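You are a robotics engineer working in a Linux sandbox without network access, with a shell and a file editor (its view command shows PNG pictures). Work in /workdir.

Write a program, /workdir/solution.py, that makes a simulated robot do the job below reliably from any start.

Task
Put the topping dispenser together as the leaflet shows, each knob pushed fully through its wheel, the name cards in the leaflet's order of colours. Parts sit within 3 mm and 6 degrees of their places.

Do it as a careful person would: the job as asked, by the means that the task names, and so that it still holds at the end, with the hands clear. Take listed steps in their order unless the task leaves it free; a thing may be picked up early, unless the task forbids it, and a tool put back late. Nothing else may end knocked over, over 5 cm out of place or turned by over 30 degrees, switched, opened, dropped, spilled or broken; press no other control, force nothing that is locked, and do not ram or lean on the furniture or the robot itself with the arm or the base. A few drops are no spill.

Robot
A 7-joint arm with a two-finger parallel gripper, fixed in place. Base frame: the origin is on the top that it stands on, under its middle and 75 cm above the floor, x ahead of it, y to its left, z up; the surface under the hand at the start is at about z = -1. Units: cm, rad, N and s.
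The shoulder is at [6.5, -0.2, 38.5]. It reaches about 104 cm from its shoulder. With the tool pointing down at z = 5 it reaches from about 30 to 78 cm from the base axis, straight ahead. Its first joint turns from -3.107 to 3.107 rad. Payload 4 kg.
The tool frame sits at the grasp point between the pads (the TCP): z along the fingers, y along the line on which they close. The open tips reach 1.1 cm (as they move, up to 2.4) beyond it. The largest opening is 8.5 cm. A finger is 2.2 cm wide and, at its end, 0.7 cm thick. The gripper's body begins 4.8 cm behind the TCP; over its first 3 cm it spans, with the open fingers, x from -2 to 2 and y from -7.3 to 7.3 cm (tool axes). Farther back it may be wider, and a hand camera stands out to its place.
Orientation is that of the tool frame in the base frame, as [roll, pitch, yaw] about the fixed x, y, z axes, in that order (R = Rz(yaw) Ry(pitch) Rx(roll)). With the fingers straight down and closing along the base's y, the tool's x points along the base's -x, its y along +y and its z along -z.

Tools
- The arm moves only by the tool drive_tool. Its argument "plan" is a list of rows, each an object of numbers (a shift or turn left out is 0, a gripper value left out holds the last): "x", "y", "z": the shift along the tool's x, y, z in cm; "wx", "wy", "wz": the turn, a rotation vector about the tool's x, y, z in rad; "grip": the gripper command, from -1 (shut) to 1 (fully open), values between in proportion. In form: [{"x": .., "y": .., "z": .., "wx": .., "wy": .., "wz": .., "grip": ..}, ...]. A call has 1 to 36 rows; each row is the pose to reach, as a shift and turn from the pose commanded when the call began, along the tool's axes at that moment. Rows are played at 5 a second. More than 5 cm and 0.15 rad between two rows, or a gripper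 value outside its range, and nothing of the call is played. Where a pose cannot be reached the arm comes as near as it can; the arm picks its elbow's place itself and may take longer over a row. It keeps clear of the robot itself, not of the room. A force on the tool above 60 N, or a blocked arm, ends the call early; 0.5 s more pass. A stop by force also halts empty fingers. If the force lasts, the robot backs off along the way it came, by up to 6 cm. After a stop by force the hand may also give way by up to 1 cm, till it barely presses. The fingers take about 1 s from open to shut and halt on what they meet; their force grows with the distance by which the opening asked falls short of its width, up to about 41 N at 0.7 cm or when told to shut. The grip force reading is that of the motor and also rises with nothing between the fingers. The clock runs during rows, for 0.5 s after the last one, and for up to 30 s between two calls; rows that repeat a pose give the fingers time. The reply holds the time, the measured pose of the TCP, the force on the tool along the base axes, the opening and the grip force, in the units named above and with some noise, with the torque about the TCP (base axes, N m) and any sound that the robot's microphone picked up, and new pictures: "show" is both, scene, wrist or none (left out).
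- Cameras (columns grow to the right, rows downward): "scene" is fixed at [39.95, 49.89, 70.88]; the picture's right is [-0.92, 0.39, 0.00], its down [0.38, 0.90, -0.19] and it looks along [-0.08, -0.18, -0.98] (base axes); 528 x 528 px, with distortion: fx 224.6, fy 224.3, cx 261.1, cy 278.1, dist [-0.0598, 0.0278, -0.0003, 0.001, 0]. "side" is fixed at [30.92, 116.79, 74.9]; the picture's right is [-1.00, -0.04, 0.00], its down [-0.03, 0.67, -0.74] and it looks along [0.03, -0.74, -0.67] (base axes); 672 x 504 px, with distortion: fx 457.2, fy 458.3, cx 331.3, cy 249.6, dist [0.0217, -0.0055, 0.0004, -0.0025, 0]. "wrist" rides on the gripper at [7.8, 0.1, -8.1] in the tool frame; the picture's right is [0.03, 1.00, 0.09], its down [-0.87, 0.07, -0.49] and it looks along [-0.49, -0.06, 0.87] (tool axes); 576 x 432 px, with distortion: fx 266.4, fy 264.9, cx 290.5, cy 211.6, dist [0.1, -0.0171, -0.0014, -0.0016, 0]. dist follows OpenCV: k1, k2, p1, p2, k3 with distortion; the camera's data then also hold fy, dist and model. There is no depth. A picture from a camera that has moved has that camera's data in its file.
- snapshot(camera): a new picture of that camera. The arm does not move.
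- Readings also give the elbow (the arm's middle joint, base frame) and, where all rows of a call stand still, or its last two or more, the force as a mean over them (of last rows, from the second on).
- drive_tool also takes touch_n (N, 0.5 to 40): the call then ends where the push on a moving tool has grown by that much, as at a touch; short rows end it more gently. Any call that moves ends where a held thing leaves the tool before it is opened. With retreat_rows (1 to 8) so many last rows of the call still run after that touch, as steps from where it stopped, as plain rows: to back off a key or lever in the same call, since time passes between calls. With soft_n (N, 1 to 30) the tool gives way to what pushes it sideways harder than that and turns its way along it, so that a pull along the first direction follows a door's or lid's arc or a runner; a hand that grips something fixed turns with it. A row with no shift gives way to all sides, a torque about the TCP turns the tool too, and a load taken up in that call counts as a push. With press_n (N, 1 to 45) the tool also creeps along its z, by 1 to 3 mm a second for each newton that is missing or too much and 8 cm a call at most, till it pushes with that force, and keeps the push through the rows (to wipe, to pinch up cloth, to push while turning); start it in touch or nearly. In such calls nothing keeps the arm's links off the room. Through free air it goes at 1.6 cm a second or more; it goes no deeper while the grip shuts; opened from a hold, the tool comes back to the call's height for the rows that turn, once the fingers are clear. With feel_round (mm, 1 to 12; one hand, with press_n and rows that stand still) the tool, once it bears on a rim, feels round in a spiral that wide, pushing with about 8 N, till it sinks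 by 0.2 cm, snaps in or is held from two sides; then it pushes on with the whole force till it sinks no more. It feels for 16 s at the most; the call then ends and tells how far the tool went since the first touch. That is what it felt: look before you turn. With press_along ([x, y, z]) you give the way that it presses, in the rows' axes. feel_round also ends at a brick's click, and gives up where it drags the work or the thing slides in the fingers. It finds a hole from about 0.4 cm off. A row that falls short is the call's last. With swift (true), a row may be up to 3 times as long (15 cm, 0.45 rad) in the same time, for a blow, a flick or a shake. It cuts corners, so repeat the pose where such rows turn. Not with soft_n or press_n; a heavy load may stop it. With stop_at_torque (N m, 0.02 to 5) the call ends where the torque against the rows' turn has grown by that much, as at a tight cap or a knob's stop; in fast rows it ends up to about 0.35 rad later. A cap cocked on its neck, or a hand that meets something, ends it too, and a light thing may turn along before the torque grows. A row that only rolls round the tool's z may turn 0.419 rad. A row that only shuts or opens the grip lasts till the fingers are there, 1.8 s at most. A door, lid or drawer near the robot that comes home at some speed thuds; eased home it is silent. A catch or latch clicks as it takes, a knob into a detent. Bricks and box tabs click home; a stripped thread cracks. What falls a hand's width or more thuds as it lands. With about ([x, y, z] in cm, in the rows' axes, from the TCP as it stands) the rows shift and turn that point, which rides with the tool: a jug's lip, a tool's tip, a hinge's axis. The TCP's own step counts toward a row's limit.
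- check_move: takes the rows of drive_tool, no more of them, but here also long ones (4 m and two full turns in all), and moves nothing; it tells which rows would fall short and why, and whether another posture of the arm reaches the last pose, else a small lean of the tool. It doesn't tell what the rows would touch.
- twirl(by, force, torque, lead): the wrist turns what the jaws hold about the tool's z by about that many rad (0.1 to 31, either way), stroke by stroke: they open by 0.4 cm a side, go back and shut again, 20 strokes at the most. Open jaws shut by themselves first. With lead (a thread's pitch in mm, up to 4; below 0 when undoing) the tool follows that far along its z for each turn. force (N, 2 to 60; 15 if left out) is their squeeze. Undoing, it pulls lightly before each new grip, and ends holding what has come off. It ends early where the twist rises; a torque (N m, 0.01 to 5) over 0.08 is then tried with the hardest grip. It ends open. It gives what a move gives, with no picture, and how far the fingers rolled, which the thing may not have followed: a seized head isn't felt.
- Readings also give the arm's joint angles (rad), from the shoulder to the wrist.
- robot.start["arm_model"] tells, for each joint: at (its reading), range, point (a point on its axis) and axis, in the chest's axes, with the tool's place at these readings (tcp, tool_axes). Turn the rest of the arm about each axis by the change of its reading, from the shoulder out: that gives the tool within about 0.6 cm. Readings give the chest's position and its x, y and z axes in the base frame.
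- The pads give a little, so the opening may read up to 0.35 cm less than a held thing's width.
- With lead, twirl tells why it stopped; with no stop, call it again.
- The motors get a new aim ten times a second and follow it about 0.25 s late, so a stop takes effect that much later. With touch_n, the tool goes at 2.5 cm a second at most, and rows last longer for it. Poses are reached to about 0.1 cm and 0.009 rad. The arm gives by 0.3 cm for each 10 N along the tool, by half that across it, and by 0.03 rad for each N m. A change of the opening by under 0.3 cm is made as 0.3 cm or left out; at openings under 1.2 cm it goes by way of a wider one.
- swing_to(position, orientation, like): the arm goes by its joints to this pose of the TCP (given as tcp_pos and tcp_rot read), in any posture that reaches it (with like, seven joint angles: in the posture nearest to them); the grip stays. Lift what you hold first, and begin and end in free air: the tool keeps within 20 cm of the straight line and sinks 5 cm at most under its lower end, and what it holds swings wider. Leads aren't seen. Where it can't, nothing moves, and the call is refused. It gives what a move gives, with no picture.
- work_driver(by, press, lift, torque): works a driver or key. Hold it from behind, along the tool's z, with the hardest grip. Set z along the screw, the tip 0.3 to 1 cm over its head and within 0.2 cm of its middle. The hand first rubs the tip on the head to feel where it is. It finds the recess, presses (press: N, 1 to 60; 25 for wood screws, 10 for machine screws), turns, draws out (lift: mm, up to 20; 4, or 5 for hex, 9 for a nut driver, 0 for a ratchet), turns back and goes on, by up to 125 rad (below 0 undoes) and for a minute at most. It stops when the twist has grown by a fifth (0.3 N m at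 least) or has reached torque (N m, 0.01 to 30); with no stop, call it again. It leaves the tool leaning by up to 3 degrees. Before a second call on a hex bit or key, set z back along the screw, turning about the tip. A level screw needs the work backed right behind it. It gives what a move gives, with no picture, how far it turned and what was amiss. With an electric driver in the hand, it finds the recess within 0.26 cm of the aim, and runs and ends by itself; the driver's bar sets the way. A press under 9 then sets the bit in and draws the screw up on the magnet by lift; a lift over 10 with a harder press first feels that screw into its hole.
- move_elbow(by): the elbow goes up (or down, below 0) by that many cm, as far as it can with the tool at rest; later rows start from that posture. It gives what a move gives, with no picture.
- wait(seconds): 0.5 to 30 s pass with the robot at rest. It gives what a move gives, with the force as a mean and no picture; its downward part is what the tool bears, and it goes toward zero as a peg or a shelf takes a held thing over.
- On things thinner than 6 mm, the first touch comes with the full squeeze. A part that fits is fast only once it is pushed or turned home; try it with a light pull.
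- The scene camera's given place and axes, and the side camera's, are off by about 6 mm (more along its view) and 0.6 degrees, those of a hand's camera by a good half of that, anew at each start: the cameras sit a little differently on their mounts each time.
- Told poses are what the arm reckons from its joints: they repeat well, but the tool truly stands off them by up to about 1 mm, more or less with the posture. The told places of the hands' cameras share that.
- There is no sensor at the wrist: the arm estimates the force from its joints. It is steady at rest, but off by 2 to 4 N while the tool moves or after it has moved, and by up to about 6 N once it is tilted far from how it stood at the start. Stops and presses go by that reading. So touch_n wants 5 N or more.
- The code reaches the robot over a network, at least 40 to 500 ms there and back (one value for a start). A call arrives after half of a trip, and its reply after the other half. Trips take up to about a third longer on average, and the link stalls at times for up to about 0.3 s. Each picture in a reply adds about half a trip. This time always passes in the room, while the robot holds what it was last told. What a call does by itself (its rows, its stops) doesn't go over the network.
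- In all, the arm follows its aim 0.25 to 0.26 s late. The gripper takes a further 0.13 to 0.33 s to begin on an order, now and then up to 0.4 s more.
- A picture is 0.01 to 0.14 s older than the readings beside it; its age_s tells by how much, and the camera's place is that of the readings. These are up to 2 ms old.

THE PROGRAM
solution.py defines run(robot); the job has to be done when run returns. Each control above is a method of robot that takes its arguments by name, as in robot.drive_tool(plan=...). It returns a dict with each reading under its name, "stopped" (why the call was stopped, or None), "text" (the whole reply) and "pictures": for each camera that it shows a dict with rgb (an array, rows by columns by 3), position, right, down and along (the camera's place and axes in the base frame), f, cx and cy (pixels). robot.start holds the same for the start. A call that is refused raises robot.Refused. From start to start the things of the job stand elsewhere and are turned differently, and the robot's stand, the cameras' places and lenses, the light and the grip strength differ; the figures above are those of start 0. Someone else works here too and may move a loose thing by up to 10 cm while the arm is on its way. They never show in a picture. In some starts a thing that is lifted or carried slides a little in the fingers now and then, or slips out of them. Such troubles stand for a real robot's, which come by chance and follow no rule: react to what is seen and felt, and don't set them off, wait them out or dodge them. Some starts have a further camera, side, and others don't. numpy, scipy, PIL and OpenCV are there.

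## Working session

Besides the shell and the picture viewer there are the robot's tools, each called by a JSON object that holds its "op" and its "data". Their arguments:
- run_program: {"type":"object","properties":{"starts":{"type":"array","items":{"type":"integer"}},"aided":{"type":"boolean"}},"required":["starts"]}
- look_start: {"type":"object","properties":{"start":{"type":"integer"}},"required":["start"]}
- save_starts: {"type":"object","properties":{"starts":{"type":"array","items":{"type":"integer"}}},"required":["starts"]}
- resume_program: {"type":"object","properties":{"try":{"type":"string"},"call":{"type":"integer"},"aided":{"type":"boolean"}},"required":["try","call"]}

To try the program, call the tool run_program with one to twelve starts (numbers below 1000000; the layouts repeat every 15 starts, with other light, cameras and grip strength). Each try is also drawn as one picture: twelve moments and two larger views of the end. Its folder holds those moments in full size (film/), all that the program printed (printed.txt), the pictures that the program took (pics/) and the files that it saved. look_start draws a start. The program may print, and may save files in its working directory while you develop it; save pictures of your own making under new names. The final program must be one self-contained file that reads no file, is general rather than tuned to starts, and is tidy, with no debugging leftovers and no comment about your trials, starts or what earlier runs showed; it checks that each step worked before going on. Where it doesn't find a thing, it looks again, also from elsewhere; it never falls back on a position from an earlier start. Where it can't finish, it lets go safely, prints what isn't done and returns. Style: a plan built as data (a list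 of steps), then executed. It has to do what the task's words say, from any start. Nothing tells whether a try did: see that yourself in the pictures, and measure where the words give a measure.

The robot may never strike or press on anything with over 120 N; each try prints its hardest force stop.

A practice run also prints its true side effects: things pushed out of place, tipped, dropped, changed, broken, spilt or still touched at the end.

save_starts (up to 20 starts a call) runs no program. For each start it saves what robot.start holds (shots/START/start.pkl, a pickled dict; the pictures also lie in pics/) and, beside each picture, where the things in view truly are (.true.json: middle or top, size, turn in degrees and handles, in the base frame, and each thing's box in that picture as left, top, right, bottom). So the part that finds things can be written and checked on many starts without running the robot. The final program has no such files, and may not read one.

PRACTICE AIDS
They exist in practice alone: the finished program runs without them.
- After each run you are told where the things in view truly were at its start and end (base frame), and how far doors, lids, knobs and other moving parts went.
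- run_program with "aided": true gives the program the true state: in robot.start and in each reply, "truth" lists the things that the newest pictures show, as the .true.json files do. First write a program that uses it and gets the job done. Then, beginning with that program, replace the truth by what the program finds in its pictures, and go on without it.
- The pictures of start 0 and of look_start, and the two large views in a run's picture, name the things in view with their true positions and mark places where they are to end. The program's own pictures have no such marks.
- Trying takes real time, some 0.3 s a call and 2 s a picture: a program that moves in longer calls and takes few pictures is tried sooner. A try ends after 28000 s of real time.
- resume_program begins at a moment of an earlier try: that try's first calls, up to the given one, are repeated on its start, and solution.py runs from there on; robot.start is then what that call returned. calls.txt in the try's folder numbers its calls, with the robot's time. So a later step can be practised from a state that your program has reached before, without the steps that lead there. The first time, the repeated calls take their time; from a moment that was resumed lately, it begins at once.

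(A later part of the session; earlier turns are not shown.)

```bash
cd /workdir; cat src/k_job.py
```

```text
# ----------------------------------------------------------------------------------------------
# Fitting one part
# ----------------------------------------------------------------------------------------------

@dataclass(frozen=True)
class Step:
    kind: Kind
    bay: int = None  # without a bay, the parts of the kind are only laid within reach
    needs: tuple = ()  # the kinds that have to be in its bay before it

    def __str__(self):
        return self.kind.name + {None: "s within reach", -1: " (left)", 0: " (middle)", 1: " (right)"}[self.bay]


PROBES = [(0, 0), (0, 0), (1, 0), (-1, 0), (0, 1), (0, -1), (1.5, 1), (-1.5, -1), (1.5, -1), (-1.5, 1)]
STROKES = np.tile([1, 1, 0, -1, -1, 0], 4) / 3, np.tile([1, 2, 3, 2, 1, 0, -1, -2, -3, -2, -1, 0], 2) / 3  # short, full
FROM_THE_FRONT = [(0, 1, -0.8), (1, 1, -0.8), (-1, 1, -0.8)]
FROM_ABOVE = [(0.7, 0.1, -1), (-0.7, 0.1, -1), (0, 0.1, -1)]


def shortfalls(kind):
    """How a part may stand off its seat: offsets, each with its spread in cm and degrees. The first is none."""
    out, hole = kind.outward, shift(y=KNOB_SHOULDER)
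    offsets = [(frame(short * out), cm, degrees) for short, cm, degrees in ((0, 0.08, 1), (0.4, 0.25, 4), (0.9, 0.3, 5))]
    if kind.pushes:
        offsets += [(frame(short * out), 0.4, 2) for short in np.arange(1.7, 8.5, 0.9)]
    if kind is KNOB:
        offsets += [(hole @ turn(X, droop * DEG) @ inverse(hole) @ frame(short * out), 0.3, 4)
                    for short in np.arange(1.6, 5.3, 0.7) for droop in (0, 12, 24)]
    return offsets


class Fitter:
    def __init__(self, hand):
        self.hand, self.arm, self.bench = hand, hand.arm, hand.bench
        self.origins = {}  # where parts lay before they were taken

    def advance(self, step):
        """Does the next thing that a step needs. True once it is seen to be done."""
        if step.bay is None:
            return self.free_up(step.kind)
        part = self.bench.fitted(step.kind, step.bay) or self.adopt(step)
        if part is None:
            self.fetch(step)
        elif not self.inspect(step, part):
            self.bench.parts.remove(part)
            raise Trouble("it doesn't show in its place")
        elif self.bench.seated(part):
            return True
        elif step.kind.twist:
            self.push_on(step, part)
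        elif step.kind.pushes:
            self.push_home(step, part)
        else:
            self.release(part)
            raise Trouble("it doesn't sit in its place")
        return False

    def adopt(self, step):
        """Takes a loose part as put in, if it lies so that a push will bring it home."""
        for part in self.bench.loose(step.kind) if step.kind.pushes else ():
            seat = self.bench.seat(step.kind, step.bay)
            x, y, z, _, _, yaw = difference(seat, part.place @ nearest_twin(step.kind, part.place, seat))
            if abs(x) < 0.8 and -8 < y < 1 and abs(z) < 0.7 and abs(yaw) < 8 * DEG:
                self.bench.parts.remove(part)
                self.bench.add(part, step.bay)
                return part
        return None

    def fetch(self, step):
        """Takes a part and puts it in, or lays it down so that it can be."""
        if step.kind is CATCHER:  # in the hand it will hide the stand
            stand = self.bench.stand
            self.see_stand([self.hand.look_at(stand.middle, 24, along(stand.pose[:3, :3] @ FROM_THE_FRONT[0]))])
        loose, target = self.bench.loose(step.kind), self.target(step)
        if not loose:
            raise Trouble("it wasn't found")
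        in_the_way = [part for part in loose if part.corners[:, 2].min() > self.bench.table + 5]
        chooser = Chooser(self.bench, in_the_way or loose)
        transfer = (chooser.transfer(target) or chooser.unblock(target)
                    or chooser.detour(lambda part: Chooser(self.bench, [part]).transfer(target), step.kind.rests))
        if transfer is None:
            raise Trouble("no grasp brings it there", chooser.parts[0].middle)
        self.take(transfer)
        if not transfer.target.final:
            return self.lay_down(transfer.target.pose @ transfer.twin)
        self.bring(step, transfer.twin, transfer.grasp)
        (self.work_in if step.kind.twist else self.insert)(step, transfer.twin)
        self.let_go(step)
        if step.kind.pushes:
            self.push_home(step, transfer.part)

    def free_up(self, kind):
        """Lays down elsewhere a part that the arm couldn't reach past the hoppers. True if there is none."""
        def reachable(part):
            return Chooser(self.bench.built_up(), [part]).transfer(Target(part.place, 0.3 * Z))

        for part in self.bench.loose(kind):
            transfer = not reachable(part) and Chooser(self.bench, [part]).detour(reachable, kind.rests[:1])
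            if transfer:
                self.take(transfer)
                self.lay_down(transfer.target.pose @ transfer.twin)
                return False
        return True

    def look_into(self, step, spot):
        """Sees whether a small part that was lost at a spot near its place has stayed in it, or part way in."""
        bench, kind = self.bench, step.kind
        if step.bay in BAYS and kind is not CATCHER and bench.missing(kind) and not bench.fitted(kind, step.bay):
            part = Part(kind, bench.seat(kind, step.bay))
            bench.add(part, step.bay)
            with contextlib.suppress(Trouble):
                if math.dist(spot[:2], part.middle[:2]) < 12 and self.inspect(step, part):
                    return
            bench.parts.remove(part)

    def target(self, step):
        seat = self.bench.seat(step.kind, step.bay)
        return Target(seat @ frame(step.kind.short), seat[:3, :3] @ step.kind.way_in, twist=step.kind.twist)

    def tool_for(self, step, twin, standoff=None):
        """The tool pose that has the held part at its target, or free of its host by a standoff."""
        target = self.target(step)
        offset = 0 if standoff is None else target.offset(standoff)
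        return moved(target.pose @ twin @ inverse(self.hand.held.pose), offset)

    @staticmethod
    def release(part):
        part.ride(None)
        part.bay = None

    # Seeing

    def see_held(self, view):
        """Finds how the held part sits between the fingers: much as before, or slid down and swung round."""
        def belief(aside, down, degrees):
            return Belief(part, (aside, 0.03, down), (0.4, degrees, 0.4), pads)

        part, before, others = self.hand.held, self.hand.held.pose, self.bench.parts
        sinking = unit(-view.riders[0].pose[2, :3] * (1, 0, 1))
        pads = frame(1.3 * Z, np.c_[np.cross(Y, sinking), Y, sinking])
        slid, guesses = belief(0.1, 0.3, 10), []
        outcomes = [(refit([view], belief(0.08, 0.015, 2), others, 10), part.pose)]
        if outcomes[0][0] < 0.6 or apart(inverse(before), inverse(part.pose))[0] > 0.08:
            for swing, slide in itertools.product(range(-24, 25, 6), (0.1, 0.7)):
                part.pose = pads @ shift(z=slide) @ turn(Y, swing * DEG) @ inverse(pads) @ before
                guesses.append((seek([view], belief(0.2, 0.3, 3), others, 24), part.pose))
            for _, part.pose in ranked(guesses)[:4]:
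                seek([view], belief(0.1, 0.15, 2), others, 10)
                outcomes.append((fit([(view, part)], [slid], others) - 0.06, part.pose))
        agreement, part.pose = ranked(outcomes)[0]
        if agreement < 0.3:
            part.pose = before
            raise Trouble("it can't be made out between the fingers")
        return agreement

    def see_stand(self, views):
        bench, stand, before = self.bench, self.bench.stand, self.bench.stand.pose
        stand.pose = frame((*before[:2, 3], bench.table)) @ turn(Z, heading(before))
        agreement = refit(views, Belief(stand, (0.2, 0.2, 0.01), (0.05, 0.05, 0.7)), bench.parts)
        if agreement < 0.35:
            stand.pose = before
            if sum(len(Outline(view, stand, bench.parts).points) for view in views) > 100:
                raise Trouble("the stand isn't where it was", stand.middle)
        return agreement

    def see_host(self, views, step):
        """Finds the stand, and the part on it that takes the step's."""
        agreement, host = self.see_stand(views), self.bench.host(step.kind, step.bay)
        if host is not self.bench.stand:
            self.bench.snug(host)
            belief = Belief(host, (0.1, 0.1, 0.01), (0.15, 0.15, 1.5))
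            agreement = refit(views, belief, self.bench.parts, 8)
            if agreement < self.bench.SURE:
                host.pose = belief.pose
        return agreement

    def see_both(self, step):
        view = self.hand.look()
        self.see_held(view)
        return self.see_host([view], step)

    def see_wheel(self, views, wheel):
        """How well a fitted wheel shows, and how far it has spun on its axle."""
        outcomes = []
        for spin in range(-24, 25, 12):
            self.bench.reseat(wheel, (0, 0, 0, 0, spin * DEG, 0))
            outcomes.append((refit(views, Belief(wheel, (0.02, 0.1, 0.02), (0.5, 5, 0.5)), self.bench.parts), wheel.pose))
        agreement, wheel.pose = ranked(outcomes)[0]
        return agreement, wrapped(self.bench.off_seat(wheel)[4], 60 * DEG)

    def see_knob_and_chute(self, step):
        """Follows the held knob and its chute as they yield to a push.

        Returns how far the knob is short of its seat, by how many degrees the chute leans back,
        and by how many the knob points above the chute's axle.
        """
        bench, view, knob = self.bench, self.hand.look(), self.hand.held
        chute = bench.host(KNOB, step.bay)
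        with contextlib.suppress(Trouble):
            self.see_stand([view])
        bench.reseat(chute, 0.7 * bench.off_seat(chute))
        for belief in (Belief(chute, (0.1, 0.1, 0.03), (3, 0.5, 1.5), chute.pose @ shift(0, 2.8, SPIGOT)),
                       Belief(knob, (0.1, 0.005, 0.1), (2, 0.3, 1), shift(z=1.8))):
            if refit([view], belief, bench.parts) < 0.35:
                belief.thing.pose = belief.pose
        inside = inverse(bench.seat(KNOB, step.bay)) @ knob.place
        return -inside[1, 3], -bench.off_seat(chute)[3] / DEG, inside[2, 1] / DEG

    def measure(self, step, part, views):
        """How well a part that was put in shows, at its seat or on its way there."""
        bench, outcomes = self.bench, []
        self.see_host(views, step)
        spin = self.see_wheel(views, part)[1] if part.kind is WHEEL else bench.off_seat(part)[4] * (part.kind is KNOB)
        for k, (offset, cm, degrees) in enumerate(shortfalls(step.kind)):
            bench.reseat(part, difference(np.eye(4), offset @ turn(Y, spin)))
            belief = Belief(part, (cm, cm, cm / 2), degrees, part.pose @ frame(part.shape.middle))
            outcomes.append((refit(views, belief, bench.parts) - 0.04 * bool(k), part.pose))
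        agreement, part.pose = ranked(outcomes)[0]
        return agreement

    def inspect(self, step, part):
        """Looks at a part that was put in, from two sides at least. False if it doesn't show at all."""
        views, poses, start = [self.hand.look()], [self.arm.pose], part.pose
        for direction in FROM_ABOVE if step.kind is KNOB else FROM_THE_FRONT:
            part.pose = start
            views.append(self.hand.look_at(part.middle, 22, unlike(poses, self.bench.stand.pose[:3, :3] @ direction)))
            poses.append(self.arm.pose)
            seen = self.measure(step, part, views) > 0.4
            if seen and self.bench.seated(part):
                break
        return seen

    # Taking and letting go

    def grip(self, part, grasp):
        arm, hand, bench = self.arm, self.hand, self.bench
        arm.set_opening(grasp.opening)
        planned = part.place @ grasp.pose
        hand.go(backed(planned))
        agreement = bench.settle(part, [hand.look()], 0.015)
        tool = part.place @ grasp.pose
        cm, rad = apart(planned, tool)
        bench.parts.remove(part)
        if agreement < bench.SURE or cm > 0.7 or rad > 0.15:
            raise Trouble("it isn't where it was", part.middle)
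        if arm.follow([backed(tool, HOVER - 1.5), tool], touch_n=9):
            arm.close_on(grasp.width, part.kind.squeeze)
        if not arm.holding:
            self.withdraw(grasp.opening)
            raise Trouble("the fingers didn't close on it")
        part.pose, hand.held = inverse(nudged(grasp.pose, difference(tool, arm.pose) * (1, 0, 1, 0, 1, 0))), part

    def take(self, transfer):
        self.grip(transfer.part, transfer.grasp)
        if transfer.part.kind in (CATCHER, *ON_TRAY):
            self.origins = {transfer.part: [Target(self.arm.pose @ transfer.part.pose, 0.3 * Z, final=False)]}
        self.arm.follow([moved(self.arm.aim, LIFT * Z)], 0.8, rest=1)
        self.see_held(self.hand.look())

    def withdraw(self, opening):
        self.arm.set_opening(opening)
        self.arm.follow([backed(self.arm.aim, cm) for cm in (1, 2.5, HOVER)], 2.5, rest=1)

    def let_go(self, step=None):
        """Leaves the held part where it is: on the table, or as the part of a step."""
        part, self.hand.held = self.hand.held, None
        part.pose, part.on = self.arm.pose @ part.pose, None
        self.bench.add(part, step and step.bay)
        self.withdraw(self.arm.opening + 0.35 if step and step.kind.twist else release_opening(self.arm.opening))

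    def lay_down(self, pose):
        tool = pose @ inverse(self.hand.held.pose)
        self.hand.go(moved(tool, STANDOFF * Z))
        with contextlib.suppress(Trouble):
            self.see_held(self.hand.look())
        tool = pose @ inverse(self.hand.held.pose)
        self.arm.follow([moved(tool, 1.7 * Z), tool], 0.4, touch_n=8)
        self.let_go()

    def put_aside(self):
        """Puts the held part back, or on a free place of the table; failing that, down where it is."""
        part, room = self.hand.held, self.bench.room()
        here = Part(part.kind, self.arm.pose @ part.pose)
        places = (table_places(self.bench, here, rest) for rest in (*part.kind.rests, here.pose))
        for target in itertools.chain(self.origins.get(part, ()), *places):
            for twin in sorted(part.kind.twins, key=lambda twin: tilt(target.pose @ twin @ inverse(part.pose))):
                tool, offset = target.pose @ twin @ inverse(part.pose), target.offset(STANDOFF)
                if effort(tool, offset) < math.inf and crowding(tool, offset, self.arm.opening + 0.7, room) < math.inf:
                    return self.lay_down(target.pose @ twin)
        self.arm.follow([moved(self.arm.pose, (self.bench.table - self.hand.lowest(self.arm.pose)) * Z)], 0.4, touch_n=6)
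        self.let_go()

    # Putting in

    def bring(self, step, twin, grasp):
        """Carries the held part to just before its place, and lines it up there by sight."""
        def checked(standoff):
            tool = self.tool_for(step, twin, standoff)
            if effort(tool, 0) == math.inf or self.bench.room().hand_gap(tool, arm.opening) < -0.1 \
                    or difference(grasp.pose, inverse(hand.held.pose))[2] < -step.kind.slack:
                raise Trouble("it has slid too far in the fingers")
            return tool

        hand, arm = self.hand, self.arm
        hand.go(checked(STANDOFF), lambda: self.see_stand([hand.look()]))
        for _ in range(3):
            self.see_both(step)
            tool = checked(step.kind.standoff)
            cm, rad = apart(arm.pose, tool)
            if cm < 0.15 and rad < 0.02:
                break
            if not arm.follow([self.tool_for(step, twin, STANDOFF), tool], rest=1, touch_n=9):
                arm.follow([self.tool_for(step, twin, STANDOFF)], rest=1)
            arm.sync()

    def insert(self, step, twin):
        """Leads the part in; where it meets a rim, it looks again and tries a little to one side."""
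        arm, inward = self.arm, -unit(self.target(step).way_out)
        aside = unit(np.cross(inward, arm.pose[:3, 0]))
        for probe in 1.3 * step.kind.play * np.array(PROBES) @ (np.cross(inward, aside), aside):
            entry, end = (moved(self.tool_for(step, twin, standoff), probe) for standoff in (0.4, None))
            arm.follow([entry], 1, rest=1)
            arm.follow([end], 0.2, touch_n=8)
            if apart(arm.pose, end)[0] < 0.3:
                return
            arm.follow([entry, self.tool_for(step, twin, step.kind.standoff)], 0.5, rest=1)
            arm.sync()
            self.see_both(step)
        raise Trouble("it didn't go in")

    def work_in(self, step, twin):
        """Sets a knob's tip into the hole, sees that the chute hasn't given way to it, and drives it home."""
        for _ in range(3):
            before = self.target(step).pose
            self.arm.follow([self.tool_for(step, twin, -0.45)], 0.15, rest=1)
            if self.see_both(step) > self.bench.SURE and apart(before, self.target(step).pose)[0] < 0.2:
                return self.drive_home(step, twin)
            self.arm.follow([self.tool_for(step, twin, 0.8)], 0.15, rest=1)
            self.see_both(step)
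            self.arm.follow([self.tool_for(step, twin, 0.5)], rest=1)
        raise Trouble("its tip didn't find the hole")

    def drive_home(self, step, twin):
        """Pushes a knob through its tight holes, turning it to and fro so that a light push is enough.

        The arm's give tells the push. The knob has to bear down meanwhile, or it would tip the chute, and the hand
        dips by as much as the knob then yields between the pads. At the end it leans away, to keep off the chute.
        """
        def tool(depth, angle, dip=0.0, down=0.05):
            return (bench.stand.pose @ seat @ shift(0, depth + KNOB_HEAD, -down) @ turn(X, -dip * DEG)
                    @ shift(y=-KNOB_HEAD) @ turn(Y, angle) @ grasp)

        def reached():
            return difference(bench.stand.pose @ seat, arm.pose @ inverse(grasp))[1]

        def free(angle):
            return strain(joints_for(tool(-1, angle))) < math.inf and room.hand_gap(tool(-1, angle), arm.opening) > 0

        arm, bench, room, grasp = self.arm, self.bench, self.bench.room(), twin @ inverse(self.hand.held.pose)
        seat = inverse(bench.stand.pose) @ bench.seat(KNOB, step.bay)
        ends = [[0, *itertools.takewhile(free, np.linspace(0, side * KNOB.twist, 12)[1:])][-1] for side in (-1, 1)]
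        short, give, dip, extra, lean, stalls = -reached(), 0.0, 1.0, 0.0, 0.0, 0
        while stalls < 9 and reached() < 0.8:
            depth, strokes = reached(), STROKES[int(short > 0.3 or stalls % 2)]
            gives = np.linspace(give, min(give + 0.35 * (lean < 5), 0.6 + 0.02 * stalls), len(strokes))
            dips = np.linspace(dip, np.interp(short, (0.2, 0.33, 0.9, 2.2), (-2, 3 + extra, 3 + extra, 4.5 + extra)), len(strokes))
            arm.follow([tool(depth + give, angle, dip, 0.05 + 0.45 * give + clamp(0.1 * (lean - 1.5), 0, 0.25))
                        for give, angle, dip in zip(gives, np.interp(strokes, (-1, 0, 1), (ends[0], 0, ends[1])), dips)], rest=1)
            gain = reached() - depth
            give, dip = max(gives[-1] - gain, 0), dips[-1]
            short, lean, kink = self.see_knob_and_chute(step)
            extra = clamp(extra + 0.5 * (kink - 2.5), 0, 5)
            if short < -0.05 or short < 0.12 + 0.02 * stalls and gain < 0.1 and give > 0.4:
                break
            if gain < 0.05:
                stalls += 1
                give *= bool(stalls % 3)
        self.line_up_wheel(step, functools.partial(tool, reached() + 0.1, dip=dip), ends)

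    def line_up_wheel(self, step, tool, ends):
        """Turns the held knob till two vanes of its wheel stand equally high again."""
        wheel, angle = self.bench.fitted(WHEEL, step.bay), 0.0
        for _ in range(4):
            self.arm.follow([tool(angle)], 0.2, rest=1)
            view = self.hand.look()
            with contextlib.suppress(Trouble):
                self.see_host([view], step)
            agreement, off = self.see_wheel([view], wheel)
            if agreement < self.bench.SURE or abs(off) < 2.5 * DEG:
                break
            angle = clamp(angle - off, *ends)
        self.arm.follow([tool(angle - clamp(angle, -4 * DEG, 4 * DEG))])

    def push_on(self, step, knob):
        """Takes hold of a knob that is part way in, and drives it further."""
        bench, target, spin = self.bench, self.target(step), self.bench.off_seat(knob)[4]
        x, y, z = apply(inverse(knob.place) @ target.pose, KNOB_SHOULDER * Y)
        knob.pose, short = knob.pose @ shift(x, 0, z) @ turn(Y, -spin), y - KNOB_SHOULDER
        self.release(knob)
        transfer = Chooser(bench.without([bench.host(KNOB, step.bay)]), [knob]).transfer(target)
        if transfer is None or math.hypot(x, z) > 0.5 or y > KNOB_TIP - 0.3:
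            bench.parts.remove(knob)
            raise Trouble("it can't be driven further")
        opening = clamp(transfer.grasp.width + short, transfer.grasp.width + 0.4, transfer.grasp.opening)
        self.grip(knob, replace(transfer.grasp, opening=opening))
        self.arm.follow([target.pose @ shift(y=-short) @ transfer.twin @ inverse(knob.pose)], 0.2, rest=1)
        self.drive_home(step, transfer.twin)
        self.let_go(step)

    def push_home(self, step, part):
        """Pushes a part the rest of the way with the shut fingers."""
        arm, room, seat = self.arm, self.bench.room(part), self.bench.seat(step.kind, step.bay)
        arm.set_opening(0)
        back = seat[:3, 1] * (min(step.kind.short[1], self.bench.off_seat(part)[1]) - 1.0)
        poke = min(step.kind.pushes, key=lambda poke: effort(seat @ poke, back) + crowding(seat @ poke, back, 0, room)
                   + 0.05 * np.abs(joints_for(seat @ poke) - arm.joints).max())
        self.hand.go(backed(moved(seat @ poke, back), 3))
        self.see_stand([self.hand.look()])
        seat = self.bench.seat(step.kind, step.bay)
        arm.follow([moved(seat @ poke, back)], touch_n=9)
        arm.follow([seat @ shift(y=0.08) @ poke], 0.25, touch_n=9)
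        self.bench.reseat(part, difference(seat, arm.pose @ inverse(poke)) * (0, 1, 0, 0, 0, 0))
        clear = moved(arm.pose, -seat[:3, 1])
        arm.follow([clear, backed(clear, 5)], 2.5, rest=1)
```

```bash
cd /workdir; cat src/l_run.py; cat src/h_hand.py src/i_survey.py
```

```text
# ----------------------------------------------------------------------------------------------
# The job
# ----------------------------------------------------------------------------------------------

TRIES = 12


def make_plan(colours, bays):
    """The leaflet's steps in its order; then the outer parts once more, to see that they still sit."""
    chutes, wheels, knobs, hoppers, lids = ([Step(kind, bay, STACK[:k]) for bay in bays(kind)]
                                            for k, kind in enumerate(STACK))
    catcher, cards = Step(CATCHER, 0), [Step(CARDS[colour], bay) for bay, colour in zip(BAYS, colours)]
    return [catcher, Step(LID), *chutes, *wheels, *knobs, Step(HOPPER), *hoppers, *lids, *cards, catcher, *lids]


class Job:
    def __init__(self, robot):
        self.bench = Bench()
        self.hand = Hand(robot, self.bench)
        self.survey, self.fitter = Survey(self.hand), Fitter(self.hand)

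    def carry_out(self, step):
        """Works at a step till it is seen to be done. Returns None, or why it isn't."""
        if not all(self.bench.fitted(kind, step.bay) for kind in step.needs):
            return "an earlier part is missing"
        troubles = ["it doesn't sit in its place"]
        for _ in range(TRIES):
            try:
                self.empty_hand()
                if self.fitter.advance(step):
                    return None
            except Trouble as trouble:
                troubles.append(str(trouble))
                self.recover(step, self.hand.arm.pose[:3, 3] if trouble.spot is None else trouble.spot)
                if troubles.count(str(trouble)) > (1 if self.bench.missing(step.kind) else 3):
                    break
                if step.needs and self.carry_out(Step(step.kind.host, step.bay)):
                    return "an earlier part has come off"
        return troubles[-1]

    def empty_hand(self):
        if self.hand.arm.holding:
            self.fitter.put_aside()
        elif self.hand.held:
            self.hand.arm.set_opening(self.hand.arm.opening + 1.2)
        self.hand.held = None

    def recover(self, step, spot):
        """Frees the hand and sees how things stand where the trouble was."""
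        for _ in range(2):
            with contextlib.suppress(Trouble):
                self.empty_hand()
                self.fitter.look_into(step, spot)
                self.survey.look_again(spot)
                return self.survey.look_everywhere()

    def finish(self):
        """Leaves the hand empty and high above everything."""
        with contextlib.suppress(Trouble):
            self.empty_hand()
            pose = self.hand.arm.pose
            self.hand.go(within_reach(moved(pose, Z * max(36 - pose[2, 3], 0))))


def run(robot):
    job = Job(robot)
    try:
        job.survey.take_stock()
        plan = make_plan(job.survey.read_colours(), job.bench.far_bays_first)
    except Trouble as trouble:
        plan = []
        print(f"Nothing is done: {trouble}.")
    reasons = {step: job.carry_out(step) for step in plan}
    job.finish()
    for step, reason in reasons.items():
        if reason:
            print(f"Not done: {step}: {reason}.")

# ----------------------------------------------------------------------------------------------
# The hand: where it may go, and what its camera sees
# ----------------------------------------------------------------------------------------------

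SIGHT = rotation(-15 * DEG * Y) @ Z  # between the fingertips and the top of the picture, in the tool frame
LEANS = [np.eye(4)] + [turn(rotation(Z * way * DEG) @ X, lean * DEG)
                       for lean in (15, 30, 45) for way in range(0, 360, 45)]
ATTITUDES = both(turns(Z, 16), [POINTING_DOWN @ lean for lean in LEANS])


def within_reach(pose):
    """The pose, drawn in or pushed out as far as the arm needs."""
    out = pose[:3, 3] - WRIST_TO_TCP * pose[:3, 2] - SHOULDER
    radius = math.hypot(*out[:2])
    least, most = (math.sqrt(max(stretch ** 2 - out[2] ** 2, 16.0 ** 2)) for stretch in (27.0, 72.0))
    return moved(pose, out * (1, 1, 0) * (clamp(radius, least, most) / radius - 1))


class Hand:
    ROOMY, SAG = 1.5, 1.4

    def __init__(self, robot, bench):
        self.arm, self.bench, self.camera = Arm(robot), bench, Camera()
        self.mount = inverse(self.arm.pose) @ told_pose(robot.start["pictures"]["wrist"])
        self.held = None

    def gap(self, pose, room, sag=0.0):
        """The room round the hand and what it holds, if that has slid down by sag."""
        gap, held = room.hand_gap(pose, self.arm.opening), self.held
        return gap if held is None else room.gap(moved(pose, -sag * Z) @ held.pose, held.kind.hull, gap)

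    def roomy(self, pose, room):
        return self.gap(pose, room, self.SAG) > self.ROOMY - 0.2

    def lowest(self, pose):
        """The height of the lowest point of the hand and what it holds."""
        corners = [hand_shape(round(self.arm.opening, 1)).corners]
        if self.held is not None:
            corners.append(apply(self.held.pose, self.held.kind.hull.corners))
        return apply(pose, np.vstack(corners))[:, 2].min()

    def open_ways(self, pose, offsets, room):
        """The poses at some offsets that a straight way leads to, the roomy ways first."""
        for need in np.unique(np.minimum(self.gap(pose, room), (self.ROOMY, 0.4)))[::-1] - 0.2:
            for end in (within_reach(moved(pose, offset)) for offset in offsets):
                if strain(joints_for(end)) < math.inf and all(self.gap(between, room) > need
                                                              for between in steps_between(pose, end, 2)):
                    yield end

    def exits(self, pose, height, room, count):
        """Up to count roomy poses at a height that are reached upwards, backwards, or slanting.

        What has just been picked up goes away from the table's edge as it rises.
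        """
        rise = height - pose[2, 3]
        if rise < 1:
            return [pose]
        ways = np.vstack([Z, 0.3 * Z - pose[:3, 2], np.c_[polygon(0.45, 8), np.ones(8)]])
        if self.held and pose is self.arm.pose and self.lowest(pose) < self.bench.table + 4:
            ways = np.vstack([Z + self.bench.inland(pose[:3, 3]) / max(rise, 10), ways])
        ends = self.open_ways(pose, ways / ways[:, 2:] * rise, room)
        return list(itertools.islice((end for end in ends if self.roomy(end, room)), count))

    def crossing(self, start, joints, goal, bow):
        """Poses on the way to a goal. The joints move evenly, but what is held goes in a line or a bow if it can."""
        arc = [pose for pose, _ in sweep(start, joints, goal)]
        chord, shares = goal[:3, 3] - start[:3, 3], np.linspace(0, 1, len(arc) + 1)[1:, None]
        points = start[:3, 3] + shares * chord + 2 * bow * np.sqrt(shares * (1 - shares)) * unit(np.cross(Z, chord))
        line = [within_reach(frame(point, pose[:3, :3])) for point, pose in zip(points, arc)]
        postures = [joints_for(pose) for pose in line]
        smooth = max(map(strain, postures)) < math.inf and np.abs(np.diff([joints, *postures], axis=0)).max() < 1.5
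        return (line if self.held and smooth and (not bow or self.bench.under(points)) else arc)[:-1] + [goal]

    def corners(self, start, goal, room):
        """The lowest clear way up, across and down between two poses: its first corner and its crossing."""
        now, least = self.arm.joints, min(self.ROOMY, self.gap(start, room), self.gap(goal, room))
        ways = itertools.product((0, 8, 13, 18, 22, 27, 32, 37, 44), (0, 5, -5, 10, -10) if self.held else (0,))
        exits = functools.cache(lambda z: [self.exits(pose, z, room, 1 + 2 * (z > 40)) for pose in (start, goal)])
        for height, bow in sorted(ways, key=lambda way: max(way[0], goal[2, 3] * bool(way[1])) + 1.1 * abs(way[1])):
            for up, down in itertools.product(*exits(height)):
                across = self.crossing(up, now if up is start else now + wrapped(joints_for(up) - now), down, bow)
                if len(across) < 3:
                    clear = all(self.gap(pose, room) > least - 0.2 for pose in across)
                else:
                    clear = (min(map(self.lowest, across)) > self.bench.clutter_height(across) + 0.7
                             and all(self.roomy(pose, room) for pose in across))
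                if clear:
                    return up, across
        return None

    def route(self, goal):
        """The next corner and the crossing of a clear way to a pose. Under an overhang it leads aside first."""
        room = self.bench.room()
        corners = self.corners(self.arm.pose, goal, room)
        if corners:
            return corners
        for aside in self.open_ways(self.arm.pose, np.c_[polygon(4.5, 8), np.zeros(8)], room):
            if self.corners(aside, goal, room):
                return aside, None
        raise Trouble("there is no clear way for the hand")

    def go(self, goal, before_descent=None):
        arm = self.arm
        up, across = self.route(goal)
        while up is not arm.pose and arm.follow([up]):
            up, across = self.route(goal)
        arrived = up is arm.pose and arm.cross(across)
        if arrived and across[-1] is not goal:
            if before_descent:
                before_descent()
            high = [pose for pose in steps_between(across[-1], goal, 1) if self.lowest(pose) > self.bench.table + 13]
            arrived = arm.follow(high[-1:], 3) and arm.follow([goal], 3, 1, touch_n=15)
        if not arrived:
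            raise Trouble(f"the arm didn't get there ({arm.stopped or 'out of reach'})")

    def look(self):
        picture = self.arm.robot.snapshot(camera="wrist")["pictures"]["wrist"]
        riders = [Body(finger_shape(round(self.arm.opening, 1)), told_pose(picture) @ inverse(self.mount))]
        if self.held is not None:
            self.held.on = riders[0]
            riders.append(self.held)
        return View(picture, self.camera, riders)

    def look_at(self, target, distance, dislike):
        """Looks at a point from the free pose that is least disliked."""
        room, now, options = self.bench.room(), self.arm.joints, []
        for attitude in ATTITUDES:
            pose = moved(attitude, target - attitude[:3, :3] @ (self.mount[:3, 3] + distance * SIGHT))
            joints = joints_for(pose)
            if strain(joints) < math.inf:
                options.append((dislike(pose) + 0.3 * strain(joints) + 0.1 * np.abs(joints - now).max(), pose))
        for _, pose in sorted(options, key=lambda option: option[0]):
            if self.gap(pose, room) > self.ROOMY:
                self.go(pose)
                return self.look()
        raise Trouble("the camera can't be brought into place")


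def along(direction):
    """Dislikes poses by how far their line of sight is from a direction."""
    return lambda pose: np.linalg.norm(pose[:3, :3] @ SIGHT - unit(np.array(direction, float)))


def unlike(earlier, direction=(0, 0, 0)):
    """Dislikes poses by how like they are to one of some earlier ones, and by how far they look off a direction."""
    def contrast(pose, other):
        change = pose - other
        return np.linalg.norm(change[2, :3]) + 0.5 * np.linalg.norm(change[:2, 0]) + np.linalg.norm(change[:2, 2])

    return lambda pose: 3 * along(direction)(pose) - min((contrast(pose, other) for other in earlier), default=0)

# ----------------------------------------------------------------------------------------------
# Looking round for the things
# ----------------------------------------------------------------------------------------------

WORK_AREA = (-52, 60), (-42, 24)  # in the stand's frame
ON_TABLE, ON_TRAY = [TRAY, CATCHER, LID, CHUTE, WHEEL, HOPPER], [*CARDS.values(), KNOB]


def fallen(kind):
    """How a thing may lie that has been dropped or moved."""
    return dict(rests=kind.rests, slacks=[(0.05, 0), (0.4, 25 / kind.shape.radius)])


class Survey:
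    def __init__(self, hand):
        self.hand, self.bench, self.views = hand, hand.bench, []
        self.doubts = []  # leads that a close look didn't bear out

    def take_stock(self):
        bench = self.bench
        bench.headroom = 29.0
        self.find_stand()
        self.overlook(33, 42, -Z)
        self.calibrate()
        if not self.insist(lambda: self.search([LEAFLET], lambda _: squares(bench.stand.pose, (-30, 66), (-6, 44), 14))):
            raise Trouble("the leaflet wasn't found")
        bench.headroom = 13.0
        self.circle_stand()
        self.calibrate()
        self.insist(lambda: self.search(ON_TABLE, self.anywhere))
        bench.headroom = 0.0
        for tray in bench.of(TRAY):
            for direction in ((0, 0.6, -1), (0, -0.4, -1)):
                self.glance(tray.middle, 26, along(tray.pose[:3, :3] @ direction))
        for kind in ON_TRAY:
            for region in self.on_tray(kind):
                bench.search(kind, self.views, region, kind.count, 0.66)
        self.map_table()
        self.look_everywhere()

    def map_table(self):
        """Finds where the table is bare, but for the things of the job: there it shows even and in its tint."""
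        bench = self.bench
        points = bench.tiles(*(np.array(WORK_AREA) + (-8, 8)), 2)
        seen, bare = np.zeros((2, len(points)))
        for view in self.views:
            sight, pixels = points - view.pose[:3, 3], view.project(points)
            open_to_view = view.shows(pixels) & (unit(sight)[:, 2] < -0.6)
            for offset in np.c_[polygon(1.2, 4), np.zeros(4)]:
                open_to_view &= view.expect(points + offset, bench.parts + view.riders)[1] == NOTHING
            seen += open_to_view
            bare += open_to_view & (sample(view.table_mask, pixels[None])[0] > 0)
        own = np.min([part.kind.hull.distance(apply(inverse(part.place), points)) for part in bench.parts
                      if part.kind not in (ROBOT, LEAFLET)], 0) < 3
        free = own | (bare > 0.45 * seen)
        bench.spots, bench.foreign = points[free], points[~free]

    def look_again(self, spot):
        """Looks round a spot, and searches for whatever is missing or no longer where it was."""
        def near(kind):
            slide = 14 if kind.shape.radius > 10 else 6
            return self.perches(kind, spot, 20) + [squares(frame(spot), 12, 12, slide, **fallen(kind))]

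        bench, spot = self.bench, np.array([*spot[:2], self.bench.table])
        self.views, self.doubts = [], []
        bench.headroom = 13.0
        for direction in ((0, 0, -1), (0.5, 0.3, -1), (-0.5, 0.3, -1), (0, -0.5, -1)):
            self.glance(spot, 34, along(bench.stand.pose[:3, :3] @ direction))
        for part in [part for part in bench.parts if part.kind in ON_TABLE + ON_TRAY and part.on is None]:
            others = [other for other in bench.parts if other is not part and other.kind is not TRAY]
            views = [view for view in self.views if view.share_seen(part.corners, others) > 0.9]
            if len(views) > 1 and bench.settle(part, views, 0.02) < bench.SURE:
                bench.parts.remove(part)
        self.check_stand()
        self.track_down(near)
        bench.headroom = 0.0

    def look_everywhere(self):
        """Searches the whole table for what is missing. In the end a doubtful find is better than none."""
        self.bench.headroom = 13.0
        self.insist(lambda: self.track_down(lambda kind: self.perches(kind) + [self.anywhere(kind, **fallen(kind))]))
        for merit, part in ranked(self.doubts):
            if merit > 0.55 and self.bench.missing(part.kind) and not self.bench.overlaps(part):
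                self.accept(part)
        self.bench.headroom = 0.0

    def check_stand(self):
        """Follows the stand, with all that is on it, if it has been moved."""
        bench, stand, before, everything = self.bench, self.bench.stand, self.bench.stand.pose, self.bench.parts
        views = [view for view in self.views if view.share_seen(stand.corners) > 0.6]
        if len(views) > 1 and bench.settle(stand, views, 0.01) < bench.SURE:
            bench.parts = [part for part in everything if stand not in (part, part.on)]
            found = bench.search(STAND, views, squares(before, 0, 0, 14, slacks=[(0.01, 0)]))
            stand.pose, bench.parts = found[0].pose if found else before, everything

    def glance(self, target, distance, dislike):
        with contextlib.suppress(Trouble):
            self.views.append(self.hand.look_at(target, distance, dislike))

    def overlook(self, spacing, distance, direction):
        for spot in self.bench.tiles(*WORK_AREA, spacing):
            self.glance(spot, distance, along(self.bench.stand.pose[:3, :3] @ direction))

    def circle_stand(self):
        poses = []
        for bay in (0, 1, 1, 0, -1, -1):
            self.glance(apply(self.bench.stand.pose, (bay * 7, -2, 7)), 24, unlike(poses))
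            poses.append(self.hand.arm.pose)

    def find_stand(self):
        """Sweeps high over the table till the stand shows."""
        bench, side = self.bench, math.copysign(1, self.hand.arm.pose[1, 3])
        region = squares(shift(34), 14, 42, 14, slacks=[(0.8, 0)])
        for bearing in (25, 60, -25, 0, -60, 90, -90):
            facing = frame(SHOULDER * (1, 1, 0)) @ turn(Z, side * bearing * DEG)
            self.hand.go(facing @ shift(46, 0, 40) @ turn(Z, side * 90 * DEG) @ turn(Y, -15 * DEG) @ POINTING_DOWN)
            self.views.append(self.hand.look())
            for stand in bench.search(STAND, self.views[-1:], region):
                self.glance(stand.middle, 42, along(-Z))
                if bench.settle(stand, self.views[-1:], 0.8, STAND.lookalikes) > 0.6:
                    bench.stand = stand
                    return bench.level()
                bench.parts.remove(stand)
        raise Trouble("the stand wasn't found")

    def calibrate(self):
        """Finds the camera's error of mounting and the table's height from all views of the stand."""
        bench = self.bench
        beliefs = [Belief(bench.stand, 1.5, (0.02, 0.02, 3)), Belief(self.hand.camera, (0.3, 0.3, 0.6), 0.4)]
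        for reaches in ((16, 12, 8, 5), (8, 4, 2.5, 2)):
            agreement = fit([(view, bench.stand) for view in self.views], beliefs, bench.parts, reaches)
        if agreement < bench.SURE:
            raise Trouble("the stand can't be made out")
        bench.level()

    def anywhere(self, kind, **how):
        return squares(self.bench.stand.pose, *WORK_AREA, 14 if kind.shape.radius > 10 else 7, **how)

    def on_tray(self, kind):
        y, z, slide = (-7, 2.25, 4.5) if kind is KNOB else (0, 0.45, 0.8)
        return [Region(apply(tray.pose, [(x, y, 0) for x in (-7.6, 0, 7.6)]), slide, [shift(z=z)], [tray])
                for tray in self.bench.of(TRAY) if kind in ON_TRAY]

    def perches(self, kind, spot=SHOULDER, within=math.inf):
        """The regions near a spot where a thing may lie above the table: on the tray and on the stand."""
        stand, rests = self.bench.stand, [moved(rest, STAND_TOP * Z) for rest in kind.rests[:3]]
        top = Region(apply(stand.pose, np.outer(BAYS, PITCH * X)), 6, rests + [frame(CHUTE.seat)] * (kind is CHUTE),
                     [stand], fallen(kind)["slacks"])
        return [region for region in self.on_tray(kind) + [top] * (kind in STACK)
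                if cdist([spot[:2]], region.spots[:, :2]).min() < within]

    def insist(self, search):
        """Takes more views from elsewhere till a search succeeds. False if it doesn't."""
        for direction in ((0.3, 0.4, -1), (-0.3, -0.3, -1)):
            if search():
                return True
            self.overlook(25, 36, direction)
        return search()

    def search(self, kinds, where):
        """Searches the views for things that lie as they usually do. True if none is missing then."""
        for kind in kinds:
            self.bench.search(kind, self.views, where(kind), self.bench.missing(kind))
        return not any(map(self.bench.missing, kinds))

    def track_down(self, where):
        """Follows up the likeliest places of the missing things. True if none is missing then."""
        bench = self.bench
        for kind in filter(bench.missing, ON_TABLE + ON_TRAY):
            enough = len(self.doubts) + 3
            for merit, part in bench.leads(kind, self.views, where(kind)):
                if not bench.missing(kind) or merit < 0.4 or len(self.doubts) == enough:
                    break
                if not bench.overlaps(part) and all(math.dist(part.middle, doubt.middle) > 3
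                                                    for _, doubt in self.doubts if doubt.kind is kind):
                    self.follow_up(merit, part)
        return not any(map(bench.missing, ON_TABLE + ON_TRAY))

    def follow_up(self, merit, part):
        """Takes a lead as found, after a close look from three sides unless it is beyond doubt."""
        kind, known = part.kind, len(self.views)
        if merit < 0.85:
            for direction in np.c_[polygon(0.6, 3), -np.ones(3)]:
                self.glance(part.middle, 28, along(direction))
            views = self.views[known:] + self.bench.best_views(self.views[:known], part.middle, 3, 2)
            regions = self.perches(kind, part.middle, 7) + [Region(part.middle[None], 4, **fallen(kind))]
            merit, part = (views and self.bench.leads(kind, views, regions, [part]) or [(0, part)])[0]
        if merit > 0.62 and not self.bench.overlaps(part):
            self.accept(part)
        else:
            self.doubts.append((merit, part))

    def accept(self, part):
        """Takes note of a part that was found. A card that lies flat is turned so that its light name is up."""
        def lightness(pose):
            face = 0.2 * np.sign(pose[2, 1]) * Y
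            return sum(sample(view.rgb, view.project(apply(pose, CARD_NAME + face))).mean() for view in views)

        self.bench.parts.append(part)
        if part.kind in CARDS.values():
            views = self.bench.best_views(self.views, part.middle, 3, 3)
            part.pose = max(part.pose, part.pose @ shift(z=3.4) @ turn(Y, math.pi),
                            key=lightness if abs(part.pose[2, 2]) < 0.94 else lambda pose: pose[2, 2])

    def read_colours(self):
        """The cards' colours in the leaflet's picture from above, from left to right."""
        def colour_at(x, y, half_width):
            patch = np.stack([*np.meshgrid(np.linspace(-half_width, half_width, 25) + x, np.linspace(-0.15, 0.15, 5) + y),
                              np.zeros((5, 25))], -1)
            return np.median(sample(view.rgb, view.project(apply(leaflet.pose @ LEAFLET_PAGE, patch))).mean(0), 0) + 1

        leaflet, = self.bench.of(LEAFLET)
        for direction, distance in (((0, 0.6, -1), 22), ((0.3, 0.4, -1), 19), ((-0.3, 0.9, -1), 25), ((0, 0.2, -1), 30)):
            self.glance(apply(leaflet.pose @ LEAFLET_PAGE, LEAFLET_STRIPS[1]), distance,
                        along(leaflet.pose[:3, :3] @ direction))
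            view = self.views[-1]
            self.bench.settle(leaflet, [view] + self.bench.best_views(self.views[:-1], leaflet.middle, 15, 2))
            grey = np.median([colour_at(x, y, 0.6) for x, y, _ in np.array(LEAFLET_STRIPS[:2]) + 2.8 * X], 0)
            hues = [hue(np.log(colour_at(x, y, 1.2) / grey)) for x, y, _ in LEAFLET_STRIPS]
            for order in itertools.permutations(CARD_COLOURS):
                if all(seen @ unit(hue(np.log(CARD_COLOURS[name]))) > max(0.75 * np.linalg.norm(seen), 0.04)
                       for seen, name in zip(hues, order)):
                    return order
        raise Trouble("the leaflet's order of colours can't be read")
```

```bash
cd /workdir; cat dev/ln.sh; for s in 46 50 52; do echo == $s; cat runs/042_start$s/printed.txt | cut -c1-160 | head -40; done
```

```text
#!/bin/bash
# ln.sh run from to  (call numbers)
awk -v a="$2" -v b="$3" '{n=substr($1,2)+0} n>=a && n<=b' /workdir/runs/$1/log.txt | if [ -z "$ALL" ]; then grep -v "swing_to.*[0-9] *$" | awk '!/drive_tool/ || /touch_n|press_n|soft_n|stopped|left/'; else cat; fi | sed "s/{'position.*} //; s/the force on the tool changed by as much.*/TOUCH/; s/drive_tool//; s/{'touch_n': \([0-9]*\)}/t\1/; s/-0\.00/0/g; s/0\.00/0/g; s/-0\.0 /0 /g; s/ 0\.0 / 0 /g; s/ [0-9]*s\]//; s/  */ /g" | cut -c1-${W:-150}
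== 46
[361] knob (right): the fingers didn't close on it
[382] knob (right): it slipped out of the fingers
[499] knob (right): it wasn't found
[658] knob (right): it wasn't found
Not done: knob (right): it wasn't found.
Not done: hopper (right): an earlier part is missing.
Not done: lid (right): an earlier part is missing.
== 50
[83] crumb catcher (middle): it slipped out of the fingers
[147] chute (middle): it isn't where it was
[287] wheel (middle): it didn't go in
[458] knob (left): it can't be driven further
[482] chute (left): it doesn't sit in its place
[521] chute (left): it doesn't sit in its place
[558] chute (left): it doesn't sit in its place
[583] knob (middle): it has slid too far in the fingers
Not done: knob (left): an earlier part has come off.
Not done: hopper (left): an earlier part is missing.
Not done: lid (left): an earlier part is missing.
== 52
[213] knob (left): it slipped out of the fingers
[243] knob (left): it has slid too far in the fingers
[300] knob (left): it slipped out of the fingers
[326] chute (left): it doesn't sit in its place
[424] knob (middle): it has slid too far in the fingers
[452] knob (middle): it slipped out of the fingers
[535] knob (right): it slipped out of the fingers
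[567] knob (right): it has slid too far in the fingers
[605] knob (right): it slipped out of the fingers
[631] chute (right): it doesn't show in its place
[653] chute (right): it doesn't sit in its place
[688] chute (right): it doesn't sit in its place
[724] chute (right): it doesn't sit in its place
[741] hopper (middle): it slipped out of the fingers
[1079] teal card (right): it didn't go in
[1162] teal card (right): it didn't go in
[1213] teal card (right): it slipped out of the fingers
[1245] teal card (right): the fingers didn't close on it
[1263] teal card (right): it has slid too far in the fingers
[1294] teal card (right): the arm didn't get there (stopped in row 1: the force on the tool changed by as much as was asked; the commanded pose now lies on the 
[1365] lid (middle): it doesn't show in its place
[1418] hopper (middle): it doesn't show in its place
[1440] hopper (middle): no grasp brings it there
[1463] hopper (middle): no grasp brings it there
[1485] hopper (middle): no grasp brings it there
[1507] hopper (middle): no grasp brings it there
[1538] lid (left): it doesn't show in its place
[1681] hopper (left): it doesn't show in its place
[1796] hopper (left): it isn't where it was
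Not done: knob (right): an earlier part has come off.
Not done: hopper (right): an earlier part is missing.
Not done: lid (right): an earlier part is missing.
Not done: lid (middle): an earlier part has come off.
```

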